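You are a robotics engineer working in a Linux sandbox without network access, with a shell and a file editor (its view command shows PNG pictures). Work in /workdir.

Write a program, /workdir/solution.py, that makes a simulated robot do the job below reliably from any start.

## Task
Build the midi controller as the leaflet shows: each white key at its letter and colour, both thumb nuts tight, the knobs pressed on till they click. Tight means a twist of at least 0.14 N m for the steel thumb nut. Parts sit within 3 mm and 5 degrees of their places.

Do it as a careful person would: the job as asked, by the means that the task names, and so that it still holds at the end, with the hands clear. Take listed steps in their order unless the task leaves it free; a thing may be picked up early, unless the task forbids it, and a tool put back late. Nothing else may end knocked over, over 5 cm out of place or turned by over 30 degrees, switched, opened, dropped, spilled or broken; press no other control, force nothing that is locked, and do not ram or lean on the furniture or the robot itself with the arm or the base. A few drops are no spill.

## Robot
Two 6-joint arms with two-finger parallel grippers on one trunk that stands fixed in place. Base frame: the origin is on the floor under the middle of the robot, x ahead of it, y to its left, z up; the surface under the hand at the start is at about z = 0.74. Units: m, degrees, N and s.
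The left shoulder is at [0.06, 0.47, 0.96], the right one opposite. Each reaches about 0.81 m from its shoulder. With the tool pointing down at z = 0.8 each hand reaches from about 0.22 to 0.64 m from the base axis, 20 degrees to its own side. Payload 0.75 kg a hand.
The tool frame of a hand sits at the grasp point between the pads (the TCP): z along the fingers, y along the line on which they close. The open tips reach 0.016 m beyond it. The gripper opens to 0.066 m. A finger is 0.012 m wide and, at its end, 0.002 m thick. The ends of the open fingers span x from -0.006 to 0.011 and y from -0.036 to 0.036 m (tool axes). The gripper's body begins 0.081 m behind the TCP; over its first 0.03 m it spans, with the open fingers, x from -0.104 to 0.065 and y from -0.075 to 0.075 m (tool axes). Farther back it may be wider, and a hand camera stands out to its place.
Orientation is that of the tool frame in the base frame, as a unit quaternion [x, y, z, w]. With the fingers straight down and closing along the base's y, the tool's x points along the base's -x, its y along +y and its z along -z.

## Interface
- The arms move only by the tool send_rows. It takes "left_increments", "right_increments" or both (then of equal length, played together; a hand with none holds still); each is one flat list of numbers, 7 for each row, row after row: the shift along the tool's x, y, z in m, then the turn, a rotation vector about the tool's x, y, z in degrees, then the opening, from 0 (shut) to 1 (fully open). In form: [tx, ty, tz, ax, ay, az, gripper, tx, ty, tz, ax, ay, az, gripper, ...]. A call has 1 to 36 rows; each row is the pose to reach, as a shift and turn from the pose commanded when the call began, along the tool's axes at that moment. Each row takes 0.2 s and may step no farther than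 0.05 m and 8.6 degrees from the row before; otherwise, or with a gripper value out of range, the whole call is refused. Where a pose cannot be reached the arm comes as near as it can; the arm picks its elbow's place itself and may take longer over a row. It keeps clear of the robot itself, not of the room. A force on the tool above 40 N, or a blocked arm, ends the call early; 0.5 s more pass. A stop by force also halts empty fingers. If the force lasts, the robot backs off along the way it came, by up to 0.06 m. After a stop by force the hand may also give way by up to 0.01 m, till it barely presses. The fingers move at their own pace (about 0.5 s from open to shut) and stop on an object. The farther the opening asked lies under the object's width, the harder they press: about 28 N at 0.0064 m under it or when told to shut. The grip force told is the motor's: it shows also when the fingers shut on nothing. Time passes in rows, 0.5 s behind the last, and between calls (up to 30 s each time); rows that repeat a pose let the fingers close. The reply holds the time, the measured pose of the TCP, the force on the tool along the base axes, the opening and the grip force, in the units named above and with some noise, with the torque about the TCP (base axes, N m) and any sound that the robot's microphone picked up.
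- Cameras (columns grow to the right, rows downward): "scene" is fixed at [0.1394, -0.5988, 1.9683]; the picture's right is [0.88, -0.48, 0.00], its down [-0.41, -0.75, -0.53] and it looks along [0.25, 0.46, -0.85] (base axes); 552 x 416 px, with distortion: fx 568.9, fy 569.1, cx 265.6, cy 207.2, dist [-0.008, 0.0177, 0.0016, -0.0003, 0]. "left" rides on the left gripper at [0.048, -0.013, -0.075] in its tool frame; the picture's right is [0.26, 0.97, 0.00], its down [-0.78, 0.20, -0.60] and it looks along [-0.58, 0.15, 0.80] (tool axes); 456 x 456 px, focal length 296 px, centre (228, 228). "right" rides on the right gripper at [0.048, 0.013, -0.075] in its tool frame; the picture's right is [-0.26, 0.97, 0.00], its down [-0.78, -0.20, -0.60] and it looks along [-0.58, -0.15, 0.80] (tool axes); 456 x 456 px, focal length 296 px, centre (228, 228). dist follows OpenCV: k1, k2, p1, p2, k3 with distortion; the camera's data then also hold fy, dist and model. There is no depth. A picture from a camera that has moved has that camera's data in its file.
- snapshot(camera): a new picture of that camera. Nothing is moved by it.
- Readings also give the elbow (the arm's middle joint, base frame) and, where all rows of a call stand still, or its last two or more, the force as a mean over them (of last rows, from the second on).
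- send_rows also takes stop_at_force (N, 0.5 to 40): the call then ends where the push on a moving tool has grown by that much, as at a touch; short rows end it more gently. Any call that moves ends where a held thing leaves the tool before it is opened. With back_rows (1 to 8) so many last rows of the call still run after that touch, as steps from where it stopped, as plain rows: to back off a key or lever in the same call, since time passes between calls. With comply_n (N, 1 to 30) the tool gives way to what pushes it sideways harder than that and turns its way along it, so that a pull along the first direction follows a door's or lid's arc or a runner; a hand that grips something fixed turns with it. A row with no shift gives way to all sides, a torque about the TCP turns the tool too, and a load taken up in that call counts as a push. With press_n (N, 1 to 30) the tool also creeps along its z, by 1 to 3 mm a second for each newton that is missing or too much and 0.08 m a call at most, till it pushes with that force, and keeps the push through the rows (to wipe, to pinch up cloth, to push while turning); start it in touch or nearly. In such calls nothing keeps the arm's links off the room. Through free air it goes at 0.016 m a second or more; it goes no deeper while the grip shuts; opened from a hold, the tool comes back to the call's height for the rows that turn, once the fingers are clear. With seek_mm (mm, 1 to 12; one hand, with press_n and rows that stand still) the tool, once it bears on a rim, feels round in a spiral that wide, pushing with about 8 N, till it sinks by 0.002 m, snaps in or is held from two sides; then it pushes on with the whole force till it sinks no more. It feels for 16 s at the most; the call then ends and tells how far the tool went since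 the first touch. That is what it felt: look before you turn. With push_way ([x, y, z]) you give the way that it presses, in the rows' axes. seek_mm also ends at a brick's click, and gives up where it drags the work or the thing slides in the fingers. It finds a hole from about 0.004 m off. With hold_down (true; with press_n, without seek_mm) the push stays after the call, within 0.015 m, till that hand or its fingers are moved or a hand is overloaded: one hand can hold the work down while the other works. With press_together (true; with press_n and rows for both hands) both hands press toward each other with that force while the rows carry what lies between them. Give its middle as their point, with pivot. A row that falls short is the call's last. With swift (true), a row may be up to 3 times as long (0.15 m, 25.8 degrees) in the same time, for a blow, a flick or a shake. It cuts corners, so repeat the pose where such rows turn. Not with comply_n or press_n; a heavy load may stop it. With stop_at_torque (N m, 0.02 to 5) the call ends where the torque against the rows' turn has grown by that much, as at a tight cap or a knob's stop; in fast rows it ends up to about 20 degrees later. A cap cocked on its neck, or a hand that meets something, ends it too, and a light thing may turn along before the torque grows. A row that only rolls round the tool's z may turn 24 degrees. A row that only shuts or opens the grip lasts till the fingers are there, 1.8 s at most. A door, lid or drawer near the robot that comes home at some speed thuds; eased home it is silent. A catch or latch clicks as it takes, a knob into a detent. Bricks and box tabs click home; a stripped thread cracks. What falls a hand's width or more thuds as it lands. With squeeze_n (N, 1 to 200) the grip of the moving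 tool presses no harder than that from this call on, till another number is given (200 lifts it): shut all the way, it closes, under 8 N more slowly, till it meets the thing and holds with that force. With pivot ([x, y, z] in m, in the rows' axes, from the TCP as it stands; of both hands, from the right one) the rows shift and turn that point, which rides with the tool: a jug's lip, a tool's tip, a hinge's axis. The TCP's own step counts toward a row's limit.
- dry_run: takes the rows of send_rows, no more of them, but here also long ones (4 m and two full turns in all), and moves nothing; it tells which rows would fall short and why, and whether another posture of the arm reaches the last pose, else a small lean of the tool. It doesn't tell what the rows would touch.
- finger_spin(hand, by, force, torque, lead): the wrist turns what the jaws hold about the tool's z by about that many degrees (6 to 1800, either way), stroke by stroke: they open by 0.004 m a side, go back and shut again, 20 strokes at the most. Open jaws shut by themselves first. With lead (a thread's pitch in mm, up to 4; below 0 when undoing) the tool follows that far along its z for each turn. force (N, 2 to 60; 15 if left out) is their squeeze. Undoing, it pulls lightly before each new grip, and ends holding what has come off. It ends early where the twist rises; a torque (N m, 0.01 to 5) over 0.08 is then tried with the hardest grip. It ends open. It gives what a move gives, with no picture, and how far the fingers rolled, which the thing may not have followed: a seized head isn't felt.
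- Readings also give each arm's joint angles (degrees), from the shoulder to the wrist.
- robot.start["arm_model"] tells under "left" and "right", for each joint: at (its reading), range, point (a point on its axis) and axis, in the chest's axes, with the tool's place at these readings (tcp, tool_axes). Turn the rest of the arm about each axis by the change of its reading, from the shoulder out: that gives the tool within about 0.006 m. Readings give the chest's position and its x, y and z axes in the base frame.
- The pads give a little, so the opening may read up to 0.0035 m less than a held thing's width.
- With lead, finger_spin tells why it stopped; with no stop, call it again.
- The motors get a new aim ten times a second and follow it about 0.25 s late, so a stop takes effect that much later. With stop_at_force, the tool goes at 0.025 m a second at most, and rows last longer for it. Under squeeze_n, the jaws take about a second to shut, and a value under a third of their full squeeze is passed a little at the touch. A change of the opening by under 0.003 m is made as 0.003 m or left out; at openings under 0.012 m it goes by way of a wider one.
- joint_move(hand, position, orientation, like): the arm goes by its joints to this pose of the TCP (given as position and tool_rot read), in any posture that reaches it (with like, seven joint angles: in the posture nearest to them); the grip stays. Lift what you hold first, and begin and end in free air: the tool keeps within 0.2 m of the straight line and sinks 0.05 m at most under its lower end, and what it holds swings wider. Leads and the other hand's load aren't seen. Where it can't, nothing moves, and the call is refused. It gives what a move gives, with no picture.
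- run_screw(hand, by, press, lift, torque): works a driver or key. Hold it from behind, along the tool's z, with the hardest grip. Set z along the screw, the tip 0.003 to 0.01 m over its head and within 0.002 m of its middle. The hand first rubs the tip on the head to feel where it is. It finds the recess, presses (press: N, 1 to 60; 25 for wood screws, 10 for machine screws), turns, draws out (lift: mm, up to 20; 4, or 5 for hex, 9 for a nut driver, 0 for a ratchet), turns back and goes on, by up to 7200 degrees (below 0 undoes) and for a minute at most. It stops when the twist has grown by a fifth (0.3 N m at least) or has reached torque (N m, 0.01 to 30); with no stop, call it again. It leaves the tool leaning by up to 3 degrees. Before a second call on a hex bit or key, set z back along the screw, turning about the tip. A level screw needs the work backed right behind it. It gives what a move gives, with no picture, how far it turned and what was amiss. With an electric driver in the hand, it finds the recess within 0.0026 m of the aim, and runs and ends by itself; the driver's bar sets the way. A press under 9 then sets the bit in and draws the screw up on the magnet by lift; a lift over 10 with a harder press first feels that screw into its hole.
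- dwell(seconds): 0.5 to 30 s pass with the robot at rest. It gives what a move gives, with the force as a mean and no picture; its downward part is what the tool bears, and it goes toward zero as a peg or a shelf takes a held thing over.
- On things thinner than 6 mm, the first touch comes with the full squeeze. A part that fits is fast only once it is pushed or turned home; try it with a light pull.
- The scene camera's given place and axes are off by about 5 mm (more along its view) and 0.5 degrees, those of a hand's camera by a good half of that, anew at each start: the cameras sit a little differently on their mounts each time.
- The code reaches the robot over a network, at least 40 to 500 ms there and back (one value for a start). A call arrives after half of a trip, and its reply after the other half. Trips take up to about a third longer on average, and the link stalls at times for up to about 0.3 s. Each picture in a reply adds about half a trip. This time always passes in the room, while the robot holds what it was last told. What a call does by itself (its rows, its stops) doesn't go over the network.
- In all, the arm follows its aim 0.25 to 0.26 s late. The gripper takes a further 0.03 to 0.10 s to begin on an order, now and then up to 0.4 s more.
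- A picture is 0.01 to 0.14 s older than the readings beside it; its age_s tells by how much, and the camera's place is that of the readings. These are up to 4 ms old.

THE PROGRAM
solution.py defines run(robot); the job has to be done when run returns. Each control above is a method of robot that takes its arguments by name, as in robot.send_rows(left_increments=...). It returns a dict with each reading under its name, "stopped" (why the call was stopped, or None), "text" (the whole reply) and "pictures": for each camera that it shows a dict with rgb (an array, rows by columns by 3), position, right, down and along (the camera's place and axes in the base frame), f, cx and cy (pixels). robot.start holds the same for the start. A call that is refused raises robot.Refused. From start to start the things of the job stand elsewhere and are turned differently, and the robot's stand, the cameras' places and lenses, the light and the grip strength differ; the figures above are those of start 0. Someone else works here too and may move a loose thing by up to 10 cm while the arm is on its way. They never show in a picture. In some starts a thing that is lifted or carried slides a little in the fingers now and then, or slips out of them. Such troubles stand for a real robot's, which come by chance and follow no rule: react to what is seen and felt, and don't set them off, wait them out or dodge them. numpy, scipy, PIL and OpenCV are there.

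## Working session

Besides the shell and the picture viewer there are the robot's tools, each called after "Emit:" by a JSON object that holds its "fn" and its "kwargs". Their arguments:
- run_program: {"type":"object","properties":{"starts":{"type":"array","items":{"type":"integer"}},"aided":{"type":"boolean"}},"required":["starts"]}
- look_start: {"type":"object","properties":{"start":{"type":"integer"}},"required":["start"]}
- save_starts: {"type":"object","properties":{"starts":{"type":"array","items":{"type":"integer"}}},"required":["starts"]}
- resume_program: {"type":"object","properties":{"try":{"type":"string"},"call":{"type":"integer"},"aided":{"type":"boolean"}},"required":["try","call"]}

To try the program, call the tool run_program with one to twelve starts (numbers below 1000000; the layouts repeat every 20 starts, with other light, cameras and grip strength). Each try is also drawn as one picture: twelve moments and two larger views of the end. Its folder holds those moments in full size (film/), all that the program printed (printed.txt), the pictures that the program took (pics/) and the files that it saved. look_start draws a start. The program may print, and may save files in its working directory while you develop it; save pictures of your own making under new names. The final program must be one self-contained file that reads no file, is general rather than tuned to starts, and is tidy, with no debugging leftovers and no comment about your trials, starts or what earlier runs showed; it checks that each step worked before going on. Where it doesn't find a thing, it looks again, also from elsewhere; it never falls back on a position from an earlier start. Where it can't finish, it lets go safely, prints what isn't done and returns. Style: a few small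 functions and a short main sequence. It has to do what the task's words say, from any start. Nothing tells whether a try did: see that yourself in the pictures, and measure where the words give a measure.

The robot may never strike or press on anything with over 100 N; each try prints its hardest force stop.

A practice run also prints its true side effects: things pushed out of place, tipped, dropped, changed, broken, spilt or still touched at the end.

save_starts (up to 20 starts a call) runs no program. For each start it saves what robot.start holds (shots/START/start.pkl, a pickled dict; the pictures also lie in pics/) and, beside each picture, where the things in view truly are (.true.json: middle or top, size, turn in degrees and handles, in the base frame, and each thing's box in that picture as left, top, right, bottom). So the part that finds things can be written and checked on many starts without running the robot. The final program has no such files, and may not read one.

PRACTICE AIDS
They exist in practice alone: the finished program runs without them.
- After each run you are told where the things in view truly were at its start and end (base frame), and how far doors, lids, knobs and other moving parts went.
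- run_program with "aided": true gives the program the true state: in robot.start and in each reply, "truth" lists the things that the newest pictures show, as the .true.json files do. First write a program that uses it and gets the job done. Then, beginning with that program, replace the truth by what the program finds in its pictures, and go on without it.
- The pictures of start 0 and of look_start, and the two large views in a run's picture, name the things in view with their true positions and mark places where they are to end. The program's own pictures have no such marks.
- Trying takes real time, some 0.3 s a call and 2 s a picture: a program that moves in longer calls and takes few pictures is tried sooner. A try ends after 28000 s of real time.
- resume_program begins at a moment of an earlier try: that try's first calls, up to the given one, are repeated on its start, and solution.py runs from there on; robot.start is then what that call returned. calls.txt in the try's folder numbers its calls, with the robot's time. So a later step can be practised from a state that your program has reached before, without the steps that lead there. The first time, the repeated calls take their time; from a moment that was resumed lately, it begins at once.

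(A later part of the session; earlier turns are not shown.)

Emit:
{"fn": "run_program", "kwargs": {"starts": [0,1,2,3,4,6,7,8,13,14,15,18]}}

```text
start 0: the program ran to its end; ended at 192 s after 96 calls; force stops 0; side effects: none; picture: runs/009_start0/film.png
truly, at the start (base frame, m): contact strip middle [0.5, -0.2, 0.762], turned -90.0 degrees; low c key middle [0.627, 0.333, 0.756], turned 92.0 degrees; black key middle [0.615, -0.12, 0.761], turned -90.0 degrees; d key middle [0.452, 0.251, 0.756], turned -90.0 degrees; black key middle [0.615, -0.161, 0.761], turned -90.0 degrees; e key middle [0.617, 0.199, 0.756], turned -90.0 degrees; f key middle [0.404, 0.462, 0.747], turned 149.0 degrees; black key middle [0.615, -0.202, 0.761], turned -90.0 degrees; g key middle [0.452, 0.199, 0.756], turned -90.0 degrees; black key middle [0.615, -0.243, 0.761], turned -90.0 degrees; a key middle [0.62, 0.282, 0.756], turned -93.0 degrees; black key middle [0.626, -0.295, 0.761], turned -60.0 degrees; b key middle [0.452, 0.303, 0.756], turned -90.0 degrees; high c key middle [0.619, 0.397, 0.754], turned 82.0 degrees; control rail middle [0.417, 0.04, 0.768], turned -90.0 degrees; steel thumb nut middle [0.459, -0.129, 0.757], turned -44.0 degrees
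truly, at the end (base frame, m): contact strip middle [0.5, -0.2, 0.762], turned -90.0 degrees; low c key middle [0.627, 0.333, 0.756], turned 92.0 degrees; black key middle [0.615, -0.12, 0.761], turned -90.0 degrees; d key middle [0.452, 0.251, 0.756], turned -90.0 degrees; black key middle [0.615, -0.161, 0.761], turned -90.0 degrees; e key middle [0.617, 0.199, 0.756], turned -90.0 degrees; f key middle [0.404, 0.462, 0.747], turned 149.0 degrees; black key middle [0.615, -0.202, 0.761], turned -90.0 degrees; g key middle [0.452, 0.199, 0.756], turned -90.0 degrees; black key middle [0.615, -0.243, 0.761], turned -90.0 degrees; a key middle [0.62, 0.282, 0.756], turned -93.0 degrees; black key middle [0.626, -0.295, 0.761], turned -60.0 degrees; b key middle [0.452, 0.303, 0.756], turned -90.0 degrees; high c key middle [0.619, 0.397, 0.754], turned 82.0 degrees; control rail middle [0.417, 0.04, 0.768], turned -90.0 degrees; steel thumb nut middle [0.459, -0.129, 0.757], turned -44.0 degrees
17 [np.float64(0.65), np.float64(0.45)]

start 1: the program ran to its end; ended at 179 s after 102 calls; force stops 0; side effects: none; picture: runs/009_start1/film.png
truly, at the start (base frame, m): contact strip middle [0.45, -0.2, 0.762], turned -90.0 degrees; low c key middle [0.567, 0.303, 0.756], turned -90.0 degrees; black key middle [0.565, -0.12, 0.761], turned -90.0 degrees; d key middle [0.402, 0.251, 0.756], turned -90.0 degrees; black key middle [0.565, -0.161, 0.761], turned -90.0 degrees; e key middle [0.567, 0.199, 0.756], turned -90.0 degrees; f key middle [0.39, 0.469, 0.747], turned -53.0 degrees; black key middle [0.565, -0.202, 0.761], turned -90.0 degrees; g key middle [0.402, 0.199, 0.756], turned -90.0 degrees; black key middle [0.565, -0.243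, 0.761], turned -90.0 degrees; a key middle [0.567, 0.251, 0.756], turned -90.0 degrees; black key middle [0.433, -0.4, 0.752], turned 167.0 degrees; b key middle [0.379, 0.291, 0.756], turned -89.0 degrees; high c key middle [0.593, 0.417, 0.753], turned 50.0 degrees; control rail middle [0.367, 0.04, 0.768], turned -90.0 degrees; steel thumb nut middle [0.377, -0.112, 0.757], turned 138.0 degrees
truly, at the end (base frame, m): contact strip middle [0.45, -0.2, 0.762], turned -90.0 degrees; low c key middle [0.567, 0.303, 0.756], turned -90.0 degrees; black key middle [0.565, -0.12, 0.761], turned -90.0 degrees; d key middle [0.402, 0.251, 0.756], turned -90.0 degrees; black key middle [0.565, -0.161, 0.761], turned -90.0 degrees; e key middle [0.567, 0.199, 0.756], turned -90.0 degrees; f key middle [0.39, 0.469, 0.747], turned -53.0 degrees; black key middle [0.565, -0.202, 0.761], turned -90.0 degrees; g key middle [0.402, 0.199, 0.756], turned -90.0 degrees; black key middle [0.565, -0.243, 0.761], turned -90.0 degrees; a key middle [0.567, 0.251, 0.756], turned -90.0 degrees; black key middle [0.433, -0.4, 0.752], turned 167.0 degrees; b key middle [0.379, 0.291, 0.756], turned -89.0 degrees; high c key middle [0.593, 0.417, 0.753], turned 50.0 degrees; control rail middle [0.367, 0.04, 0.768], turned -90.0 degrees; steel thumb nut middle [0.377, -0.112, 0.757], turned 138.0 degrees
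18 [np.float64(0.52), np.float64(0.73)]

start 2: the program ran to its end; ended at 179 s after 95 calls; force stops 0; side effects: none; picture: runs/009_start2/film.png
truly, at the start (base frame, m): contact strip middle [0.4, -0.35, 0.762], turned -90.0 degrees; low c key middle [0.517, 0.153, 0.756], turned -90.0 degrees; black key middle [0.546, -0.271, 0.761], turned -75.0 degrees; d key middle [0.352, 0.101, 0.756], turned -90.0 degrees; black key middle [0.515, -0.311, 0.761], turned -90.0 degrees; e key middle [0.517, 0.049, 0.756], turned -90.0 degrees; f key middle [0.288, 0.254, 0.755], turned -175.0 degrees; black key middle [0.515, -0.352, 0.761], turned -90.0 degrees; g key middle [0.352, 0.049, 0.756], turned -90.0 degrees; black key middle [0.515, -0.393, 0.761], turned -90.0 degrees; a key middle [0.517, 0.101, 0.756], turned -90.0 degrees; black key middle [0.529, -0.484, 0.758], turned -177.0 degrees; b key middle [0.352, 0.153, 0.756], turned -90.0 degrees; high c key middle [0.484, 0.274, 0.754], turned 9.0 degrees; control rail middle [0.317, -0.11, 0.768], turned -90.0 degrees; steel thumb nut middle [0.25, -0.251, 0.75], turned -94.0 degrees
truly, at the end (base frame, m): contact strip middle [0.4, -0.35, 0.762], turned -90.0 degrees; low c key middle [0.517, 0.153, 0.756], turned -90.0 degrees; black key middle [0.546, -0.271, 0.761], turned -75.0 degrees; d key middle [0.352, 0.101, 0.756], turned -90.0 degrees; black key middle [0.515, -0.311, 0.761], turned -90.0 degrees; e key middle [0.517, 0.049, 0.756], turned -90.0 degrees; f key middle [0.288, 0.254, 0.755], turned -175.0 degrees; black key middle [0.515, -0.352, 0.761], turned -90.0 degrees; g key middle [0.352, 0.049, 0.756], turned -90.0 degrees; black key middle [0.515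, -0.393, 0.761], turned -90.0 degrees; a key middle [0.517, 0.101, 0.756], turned -90.0 degrees; black key middle [0.529, -0.484, 0.758], turned -177.0 degrees; b key middle [0.352, 0.153, 0.756], turned -90.0 degrees; high c key middle [0.484, 0.274, 0.754], turned 9.0 degrees; control rail middle [0.317, -0.11, 0.768], turned -90.0 degrees; steel thumb nut middle [0.25, -0.251, 0.75], turned -94.0 degrees
17 [np.float64(0.69), np.float64(0.62)]

start 3: the program ran to its end; ended at 164 s after 99 calls; force stops 0; side effects: none; picture: runs/009_start3/film.png
truly, at the start (base frame, m): contact strip middle [0.45, -0.3, 0.762], turned -90.0 degrees; low c key middle [0.567, 0.203, 0.756], turned -90.0 degrees; black key middle [0.565, -0.22, 0.761], turned -90.0 degrees; d key middle [0.402, 0.151, 0.756], turned -90.0 degrees; black key middle [0.565, -0.261, 0.761], turned -90.0 degrees; e key middle [0.567, 0.099, 0.756], turned -90.0 degrees; f key middle [0.373, 0.348, 0.747], turned 132.0 degrees; black key middle [0.565, -0.302, 0.761], turned -90.0 degrees; g key middle [0.402, 0.099, 0.756], turned -90.0 degrees; black key middle [0.565, -0.343, 0.761], turned -90.0 degrees; a key middle [0.567, 0.151, 0.756], turned -90.0 degrees; black key middle [0.525, -0.399, 0.761], turned -114.0 degrees; b key middle [0.402, 0.203, 0.756], turned -90.0 degrees; high c key middle [0.632, 0.341, 0.747], turned 78.0 degrees; control rail middle [0.367, -0.06, 0.768], turned -90.0 degrees; steel thumb nut middle [0.399, -0.22, 0.757], turned 28.0 degrees
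truly, at the end (base frame, m): contact strip middle [0.45, -0.3, 0.762], turned -90.0 degrees; low c key middle [0.567, 0.203, 0.756], turned -90.0 degrees; black key middle [0.565, -0.22, 0.761], turned -90.0 degrees; d key middle [0.402, 0.151, 0.756], turned -90.0 degrees; black key middle [0.565, -0.261, 0.761], turned -90.0 degrees; e key middle [0.567, 0.099, 0.756], turned -90.0 degrees; f key middle [0.373, 0.348, 0.747], turned 132.0 degrees; black key middle [0.565, -0.302, 0.761], turned -90.0 degrees; g key middle [0.402, 0.099, 0.756], turned -90.0 degrees; black key middle [0.565, -0.343, 0.761], turned -90.0 degrees; a key middle [0.567, 0.151, 0.756], turned -90.0 degrees; black key middle [0.525, -0.399, 0.761], turned -114.0 degrees; b key middle [0.402, 0.203, 0.756], turned -90.0 degrees; high c key middle [0.632, 0.341, 0.747], turned 78.0 degrees; control rail middle [0.367, -0.06, 0.768], turned -90.0 degrees; steel thumb nut middle [0.399, -0.22, 0.757], turned 28.0 degrees
18 [np.float64(0.82), np.float64(1.33)]

start 4: the program ran to its end; ended at 169 s after 100 calls; force stops 0; side effects: none; picture: runs/009_start4/film.png
truly, at the start (base frame, m): contact strip middle [0.5, -0.25, 0.762], turned -90.0 degrees; low c key middle [0.617, 0.253, 0.756], turned -90.0 degrees; black key middle [0.615, -0.17, 0.761], turned -90.0 degrees; d key middle [0.452, 0.201, 0.756], turned -90.0 degrees; black key middle [0.615, -0.211, 0.761], turned -90.0 degrees; e key middle [0.617, 0.149, 0.756], turned -90.0 degrees; f key middle [0.519, 0.362, 0.754], turned -171.0 degrees; black key middle [0.615, -0.252, 0.761], turned -90.0 degrees; g key middle [0.452, 0.149, 0.756], turned -90.0 degrees; black key middle [0.615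, -0.293, 0.761], turned -90.0 degrees; a key middle [0.617, 0.201, 0.756], turned -90.0 degrees; black key middle [0.66, -0.433, 0.752], turned -97.0 degrees; b key middle [0.452, 0.253, 0.756], turned -90.0 degrees; high c key middle [0.64, 0.36, 0.754], turned 156.0 degrees; control rail middle [0.417, -0.01, 0.768], turned -90.0 degrees; steel thumb nut middle [0.425, -0.173, 0.757], turned -90.0 degrees
truly, at the end (base frame, m): contact strip middle [0.5, -0.25, 0.762], turned -90.0 degrees; low c key middle [0.617, 0.253, 0.756], turned -90.0 degrees; black key middle [0.615, -0.17, 0.761], turned -90.0 degrees; d key middle [0.452, 0.201, 0.756], turned -90.0 degrees; black key middle [0.615, -0.211, 0.761], turned -90.0 degrees; e key middle [0.617, 0.149, 0.756], turned -90.0 degrees; f key middle [0.519, 0.362, 0.754], turned -171.0 degrees; black key middle [0.615, -0.252, 0.761], turned -90.0 degrees; g key middle [0.452, 0.149, 0.756], turned -90.0 degrees; black key middle [0.615, -0.293, 0.761], turned -90.0 degrees; a key middle [0.617, 0.201, 0.756], turned -90.0 degrees; black key middle [0.66, -0.433, 0.752], turned -97.0 degrees; b key middle [0.452, 0.253, 0.756], turned -90.0 degrees; high c key middle [0.64, 0.36, 0.754], turned 156.0 degrees; control rail middle [0.417, -0.01, 0.768], turned -90.0 degrees; steel thumb nut middle [0.425, -0.173, 0.757], turned -90.0 degrees
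18 [np.float64(0.67), np.float64(0.74)]

start 6: the program ran to its end; ended at 187 s after 98 calls; force stops 0; side effects: none; picture: runs/009_start6/film.png
truly, at the start (base frame, m): contact strip middle [0.5, -0.25, 0.762], turned -90.0 degrees; low c key middle [0.617, 0.253, 0.756], turned -90.0 degrees; black key middle [0.615, -0.17, 0.761], turned -90.0 degrees; d key middle [0.452, 0.201, 0.756], turned -90.0 degrees; black key middle [0.615, -0.211, 0.761], turned -90.0 degrees; e key middle [0.617, 0.149, 0.756], turned -90.0 degrees; f key middle [0.398, 0.364, 0.754], turned 13.0 degrees; black key middle [0.615, -0.252, 0.761], turned -90.0 degrees; g key middle [0.452, 0.149, 0.756], turned -90.0 degrees; black key middle [0.615, -0.293, 0.761], turned -90.0 degrees; a key middle [0.617, 0.201, 0.756], turned -90.0 degrees; black key middle [0.437, -0.432, 0.752], turned -109.0 degrees; b key middle [0.452, 0.253, 0.756], turned -90.0 degrees; high c key middle [0.665, 0.299, 0.756], turned -92.0 degrees; control rail middle [0.443, -0.042, 0.767], turned 88.0 degrees; steel thumb nut middle [0.406, -0.208, 0.757], turned 68.0 degrees
truly, at the end (base frame, m): contact strip middle [0.5, -0.25, 0.762], turned -90.0 degrees; low c key middle [0.617, 0.253, 0.756], turned -90.0 degrees; black key middle [0.615, -0.17, 0.761], turned -90.0 degrees; d key middle [0.452, 0.201, 0.756], turned -90.0 degrees; black key middle [0.615, -0.211, 0.761], turned -90.0 degrees; e key middle [0.617, 0.149, 0.756], turned -90.0 degrees; f key middle [0.398, 0.364, 0.754], turned 13.0 degrees; black key middle [0.615, -0.252, 0.761], turned -90.0 degrees; g key middle [0.452, 0.149, 0.756], turned -90.0 degrees; black key middle [0.615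, -0.293, 0.761], turned -90.0 degrees; a key middle [0.617, 0.201, 0.756], turned -90.0 degrees; black key middle [0.437, -0.432, 0.752], turned -109.0 degrees; b key middle [0.452, 0.253, 0.756], turned -90.0 degrees; high c key middle [0.665, 0.299, 0.756], turned -92.0 degrees; control rail middle [0.443, -0.042, 0.767], turned 88.0 degrees; steel thumb nut middle [0.406, -0.208, 0.757], turned 68.0 degrees
18 [np.float64(0.54), np.float64(0.66)]

start 7: the program ran to its end; ended at 203 s after 100 calls; force stops 0; side effects: none; picture: runs/009_start7/film.png
truly, at the start (base frame, m): contact strip middle [0.45, -0.3, 0.762], turned -90.0 degrees; low c key middle [0.567, 0.203, 0.756], turned -90.0 degrees; black key middle [0.611, -0.225, 0.761], turned -82.0 degrees; d key middle [0.402, 0.151, 0.756], turned -90.0 degrees; black key middle [0.565, -0.261, 0.761], turned -90.0 degrees; e key middle [0.567, 0.099, 0.756], turned -90.0 degrees; f key middle [0.392, 0.308, 0.753], turned -118.0 degrees; black key middle [0.565, -0.302, 0.761], turned -90.0 degrees; g key middle [0.402, 0.099, 0.756], turned -90.0 degrees; black key middle [0.565, -0.343, 0.761], turned -90.0 degrees; a key middle [0.567, 0.151, 0.756], turned -90.0 degrees; black key middle [0.605, -0.478, 0.752], turned 71.0 degrees; b key middle [0.402, 0.203, 0.756], turned -90.0 degrees; high c key middle [0.603, 0.307, 0.755], turned 35.0 degrees; control rail middle [0.319, -0.059, 0.76], turned -91.0 degrees; steel thumb nut middle [0.375, -0.223, 0.757], turned -90.0 degrees
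truly, at the end (base frame, m): contact strip middle [0.45, -0.3, 0.762], turned -90.0 degrees; low c key middle [0.567, 0.203, 0.756], turned -90.0 degrees; black key middle [0.611, -0.225, 0.761], turned -82.0 degrees; d key middle [0.402, 0.151, 0.756], turned -90.0 degrees; black key middle [0.565, -0.261, 0.761], turned -90.0 degrees; e key middle [0.567, 0.099, 0.756], turned -90.0 degrees; f key middle [0.392, 0.308, 0.753], turned -118.0 degrees; black key middle [0.565, -0.302, 0.761], turned -90.0 degrees; g key middle [0.402, 0.099, 0.756], turned -90.0 degrees; black key middle [0.565, -0.343, 0.761], turned -90.0 degrees; a key middle [0.567, 0.151, 0.756], turned -90.0 degrees; black key middle [0.605, -0.478, 0.752], turned 71.0 degrees; b key middle [0.402, 0.203, 0.756], turned -90.0 degrees; high c key middle [0.603, 0.307, 0.755], turned 35.0 degrees; control rail middle [0.319, -0.059, 0.76], turned -91.0 degrees; steel thumb nut middle [0.375, -0.223, 0.757], turned -90.0 degrees
18 [np.float64(0.58), np.float64(0.68)]

start 8: the program ran to its end; ended at 160 s after 99 calls; force stops 0; side effects: none; picture: runs/009_start8/film.png
truly, at the start (base frame, m): contact strip middle [0.45, -0.3, 0.762], turned -90.0 degrees; low c key middle [0.567, 0.203, 0.756], turned -90.0 degrees; black key middle [0.565, -0.22, 0.761], turned -90.0 degrees; d key middle [0.402, 0.151, 0.756], turned -90.0 degrees; black key middle [0.565, -0.261, 0.761], turned -90.0 degrees; e key middle [0.567, 0.099, 0.756], turned -90.0 degrees; f key middle [0.421, 0.31, 0.754], turned 138.0 degrees; black key middle [0.565, -0.302, 0.761], turned -90.0 degrees; g key middle [0.402, 0.099, 0.756], turned -90.0 degrees; black key middle [0.565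, -0.343, 0.761], turned -90.0 degrees; a key middle [0.567, 0.151, 0.756], turned -90.0 degrees; black key middle [0.636, -0.486, 0.752], turned -73.0 degrees; b key middle [0.402, 0.203, 0.756], turned -90.0 degrees; high c key middle [0.567, 0.255, 0.756], turned -90.0 degrees; control rail middle [0.31, -0.044, 0.759], turned 89.0 degrees; steel thumb nut middle [0.294, -0.243, 0.75], turned 94.0 degrees
truly, at the end (base frame, m): contact strip middle [0.45, -0.3, 0.762], turned -90.0 degrees; low c key middle [0.567, 0.203, 0.756], turned -90.0 degrees; black key middle [0.565, -0.22, 0.761], turned -90.0 degrees; d key middle [0.402, 0.151, 0.756], turned -90.0 degrees; black key middle [0.565, -0.261, 0.761], turned -90.0 degrees; e key middle [0.567, 0.099, 0.756], turned -90.0 degrees; f key middle [0.421, 0.31, 0.754], turned 138.0 degrees; black key middle [0.565, -0.302, 0.761], turned -90.0 degrees; g key middle [0.402, 0.099, 0.756], turned -90.0 degrees; black key middle [0.565, -0.343, 0.761], turned -90.0 degrees; a key middle [0.567, 0.151, 0.756], turned -90.0 degrees; black key middle [0.636, -0.486, 0.752], turned -73.0 degrees; b key middle [0.402, 0.203, 0.756], turned -90.0 degrees; high c key middle [0.567, 0.255, 0.756], turned -90.0 degrees; control rail middle [0.31, -0.044, 0.759], turned 89.0 degrees; orange knob middle [0.305, -0.316, 0.748], turned -71.0 degrees
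18 [np.float64(0.79), np.float64(1.14)]

start 13: the program ran to its end; ended at 188 s after 102 calls; force stops 0; side effects: none; picture: runs/009_start13/film.png
truly, at the start (base frame, m): contact strip middle [0.45, -0.3, 0.762], turned -90.0 degrees; low c key middle [0.567, 0.203, 0.756], turned -90.0 degrees; black key middle [0.565, -0.22, 0.761], turned -90.0 degrees; d key middle [0.402, 0.151, 0.756], turned -90.0 degrees; black key middle [0.565, -0.261, 0.761], turned -90.0 degrees; e key middle [0.567, 0.099, 0.756], turned -90.0 degrees; f key middle [0.366, 0.359, 0.747], turned 112.0 degrees; black key middle [0.565, -0.302, 0.761], turned -90.0 degrees; g key middle [0.359, 0.111, 0.756], turned 85.0 degrees; black key middle [0.565, -0.343, 0.761], turned -90.0 degrees; a key middle [0.567, 0.151, 0.756], turned -90.0 degrees; black key middle [0.645, -0.474, 0.752], turned -136.0 degrees; b key middle [0.402, 0.203, 0.756], turned -90.0 degrees; high c key middle [0.559, 0.364, 0.747], turned -127.0 degrees; control rail middle [0.367, -0.06, 0.768], turned -90.0 degrees; steel thumb nut middle [0.394, -0.233, 0.757], turned -78.0 degrees
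truly, at the end (base frame, m): contact strip middle [0.45, -0.3, 0.762], turned -90.0 degrees; low c key middle [0.567, 0.203, 0.756], turned -90.0 degrees; black key middle [0.565, -0.22, 0.761], turned -90.0 degrees; d key middle [0.402, 0.151, 0.756], turned -90.0 degrees; black key middle [0.565, -0.261, 0.761], turned -90.0 degrees; e key middle [0.567, 0.099, 0.756], turned -90.0 degrees; f key middle [0.366, 0.359, 0.747], turned 112.0 degrees; black key middle [0.565, -0.302, 0.761], turned -90.0 degrees; g key middle [0.359, 0.111, 0.756], turned 85.0 degrees; black key middle [0.565, -0.343, 0.761], turned -90.0 degrees; a key middle [0.567, 0.151, 0.756], turned -90.0 degrees; black key middle [0.645, -0.474, 0.752], turned -136.0 degrees; b key middle [0.402, 0.203, 0.756], turned -90.0 degrees; high c key middle [0.559, 0.364, 0.747], turned -127.0 degrees; control rail middle [0.367, -0.06, 0.768], turned -90.0 degrees; steel thumb nut middle [0.394, -0.233, 0.757], turned -78.0 degrees
18 [np.float64(1.43), np.float64(0.68)]

start 14: the program ran to its end; ended at 174 s after 101 calls; force stops 0; side effects: none; picture: runs/009_start14/film.png
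truly, at the start (base frame, m): contact strip middle [0.45, -0.2, 0.762], turned -90.0 degrees; low c key middle [0.567, 0.303, 0.756], turned -90.0 degrees; black key middle [0.565, -0.12, 0.761], turned -90.0 degrees; d key middle [0.402, 0.251, 0.756], turned -90.0 degrees; black key middle [0.565, -0.161, 0.761], turned -90.0 degrees; e key middle [0.567, 0.199, 0.756], turned -90.0 degrees; f key middle [0.494, 0.496, 0.747], turned -96.0 degrees; black key middle [0.623, -0.211, 0.761], turned -92.0 degrees; g key middle [0.402, 0.199, 0.756], turned -90.0 degrees; black key middle [0.565, -0.243, 0.761], turned -90.0 degrees; a key middle [0.567, 0.251, 0.756], turned -90.0 degrees; black key middle [0.609, -0.374, 0.752], turned -157.0 degrees; b key middle [0.402, 0.303, 0.756], turned -90.0 degrees; high c key middle [0.594, 0.381, 0.756], turned 122.0 degrees; control rail middle [0.367, 0.04, 0.768], turned -90.0 degrees; steel thumb nut middle [0.348, -0.119, 0.757], turned 92.0 degrees
truly, at the end (base frame, m): contact strip middle [0.45, -0.2, 0.762], turned -90.0 degrees; low c key middle [0.567, 0.303, 0.756], turned -90.0 degrees; black key middle [0.565, -0.12, 0.761], turned -90.0 degrees; d key middle [0.402, 0.251, 0.756], turned -90.0 degrees; black key middle [0.565, -0.161, 0.761], turned -90.0 degrees; e key middle [0.567, 0.199, 0.756], turned -90.0 degrees; f key middle [0.494, 0.496, 0.747], turned -96.0 degrees; black key middle [0.623, -0.211, 0.761], turned -92.0 degrees; g key middle [0.402, 0.199, 0.756], turned -90.0 degrees; black key middle [0.565, -0.243, 0.761], turned -90.0 degrees; a key middle [0.567, 0.251, 0.756], turned -90.0 degrees; black key middle [0.609, -0.374, 0.752], turned -157.0 degrees; b key middle [0.402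, 0.303, 0.756], turned -90.0 degrees; high c key middle [0.594, 0.381, 0.756], turned 122.0 degrees; control rail middle [0.367, 0.04, 0.768], turned -90.0 degrees; steel thumb nut middle [0.348, -0.119, 0.757], turned 92.0 degrees
18 [np.float64(0.97), np.float64(0.55)]

start 15: the program ran to its end; ended at 176 s after 99 calls; force stops 0; side effects: none; picture: runs/009_start15/film.png
truly, at the start (base frame, m): contact strip middle [0.4, -0.3, 0.762], turned -90.0 degrees; low c key middle [0.517, 0.203, 0.756], turned -90.0 degrees; black key middle [0.515, -0.22, 0.761], turned -90.0 degrees; d key middle [0.352, 0.151, 0.756], turned -90.0 degrees; black key middle [0.515, -0.261, 0.761], turned -90.0 degrees; e key middle [0.517, 0.099, 0.756], turned -90.0 degrees; f key middle [0.367, 0.276, 0.756], turned -117.0 degrees; black key middle [0.515, -0.302, 0.761], turned -90.0 degrees; g key middle [0.352, 0.099, 0.756], turned -90.0 degrees; black key middle [0.515, -0.343, 0.761], turned -90.0 degrees; a key middle [0.517, 0.151, 0.756], turned -90.0 degrees; black key middle [0.497, -0.5, 0.752], turned 4.0 degrees; b key middle [0.352, 0.203, 0.756], turned -90.0 degrees; high c key middle [0.517, 0.255, 0.756], turned -90.0 degrees; control rail middle [0.317, -0.06, 0.768], turned -90.0 degrees; steel thumb nut middle [0.359, -0.223, 0.757], turned 41.0 degrees
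truly, at the end (base frame, m): contact strip middle [0.4, -0.3, 0.762], turned -90.0 degrees; low c key middle [0.517, 0.203, 0.756], turned -90.0 degrees; black key middle [0.515, -0.22, 0.761], turned -90.0 degrees; d key middle [0.352, 0.151, 0.756], turned -90.0 degrees; black key middle [0.515, -0.261, 0.761], turned -90.0 degrees; e key middle [0.517, 0.099, 0.756], turned -90.0 degrees; f key middle [0.367, 0.276, 0.756], turned -117.0 degrees; black key middle [0.515, -0.302, 0.761], turned -90.0 degrees; g key middle [0.352, 0.099, 0.756], turned -90.0 degrees; black key middle [0.515, -0.343, 0.761], turned -90.0 degrees; a key middle [0.517, 0.151, 0.756], turned -90.0 degrees; black key middle [0.497, -0.5, 0.752], turned 4.0 degrees; b key middle [0.352, 0.203, 0.756], turned -90.0 degrees; high c key middle [0.517, 0.255, 0.756], turned -90.0 degrees; control rail middle [0.317, -0.06, 0.768], turned -90.0 degrees; steel thumb nut middle [0.359, -0.223, 0.757], turned 41.0 degrees
18 [np.float64(0.77), np.float64(0.61)]

start 18: the program ran to its end; ended at 167 s after 99 calls; force stops 0; side effects: none; picture: runs/009_start18/film.png
truly, at the start (base frame, m): contact strip middle [0.45, -0.3, 0.762], turned -90.0 degrees; low c key middle [0.615, 0.204, 0.756], turned -99.0 degrees; black key middle [0.538, -0.21, 0.761], turned -79.0 degrees; d key middle [0.402, 0.151, 0.756], turned -90.0 degrees; black key middle [0.565, -0.261, 0.761], turned -90.0 degrees; e key middle [0.567, 0.099, 0.756], turned -90.0 degrees; f key middle [0.401, 0.356, 0.747], turned -110.0 degrees; black key middle [0.565, -0.302, 0.761], turned -90.0 degrees; g key middle [0.402, 0.099, 0.756], turned -90.0 degrees; black key middle [0.565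, -0.343, 0.761], turned -90.0 degrees; a key middle [0.567, 0.151, 0.756], turned -90.0 degrees; black key middle [0.563, -0.431, 0.746], turned 91.0 degrees; b key middle [0.402, 0.203, 0.756], turned -90.0 degrees; high c key middle [0.563, 0.332, 0.753], turned 163.0 degrees; control rail middle [0.367, -0.06, 0.768], turned -90.0 degrees; steel thumb nut middle [0.375, -0.223, 0.757], turned -90.0 degrees
truly, at the end (base frame, m): contact strip middle [0.45, -0.3, 0.762], turned -90.0 degrees; low c key middle [0.615, 0.204, 0.756], turned -99.0 degrees; black key middle [0.538, -0.21, 0.761], turned -79.0 degrees; d key middle [0.402, 0.151, 0.756], turned -90.0 degrees; black key middle [0.565, -0.261, 0.761], turned -90.0 degrees; e key middle [0.567, 0.099, 0.756], turned -90.0 degrees; f key middle [0.401, 0.356, 0.747], turned -110.0 degrees; black key middle [0.565, -0.302, 0.761], turned -90.0 degrees; g key middle [0.402, 0.099, 0.756], turned -90.0 degrees; black key middle [0.565, -0.343, 0.761], turned -90.0 degrees; a key middle [0.567, 0.151, 0.756], turned -90.0 degrees; black key middle [0.563, -0.431, 0.746], turned 91.0 degrees; b key middle [0.402, 0.203, 0.756], turned -90.0 degrees; high c key middle [0.563, 0.332, 0.753], turned 163.0 degrees; control rail middle [0.367, -0.06, 0.768], turned -90.0 degrees; steel thumb nut middle [0.375, -0.223, 0.757], turned -90.0 degrees
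18 [np.float64(0.64), np.float64(0.88)]
```

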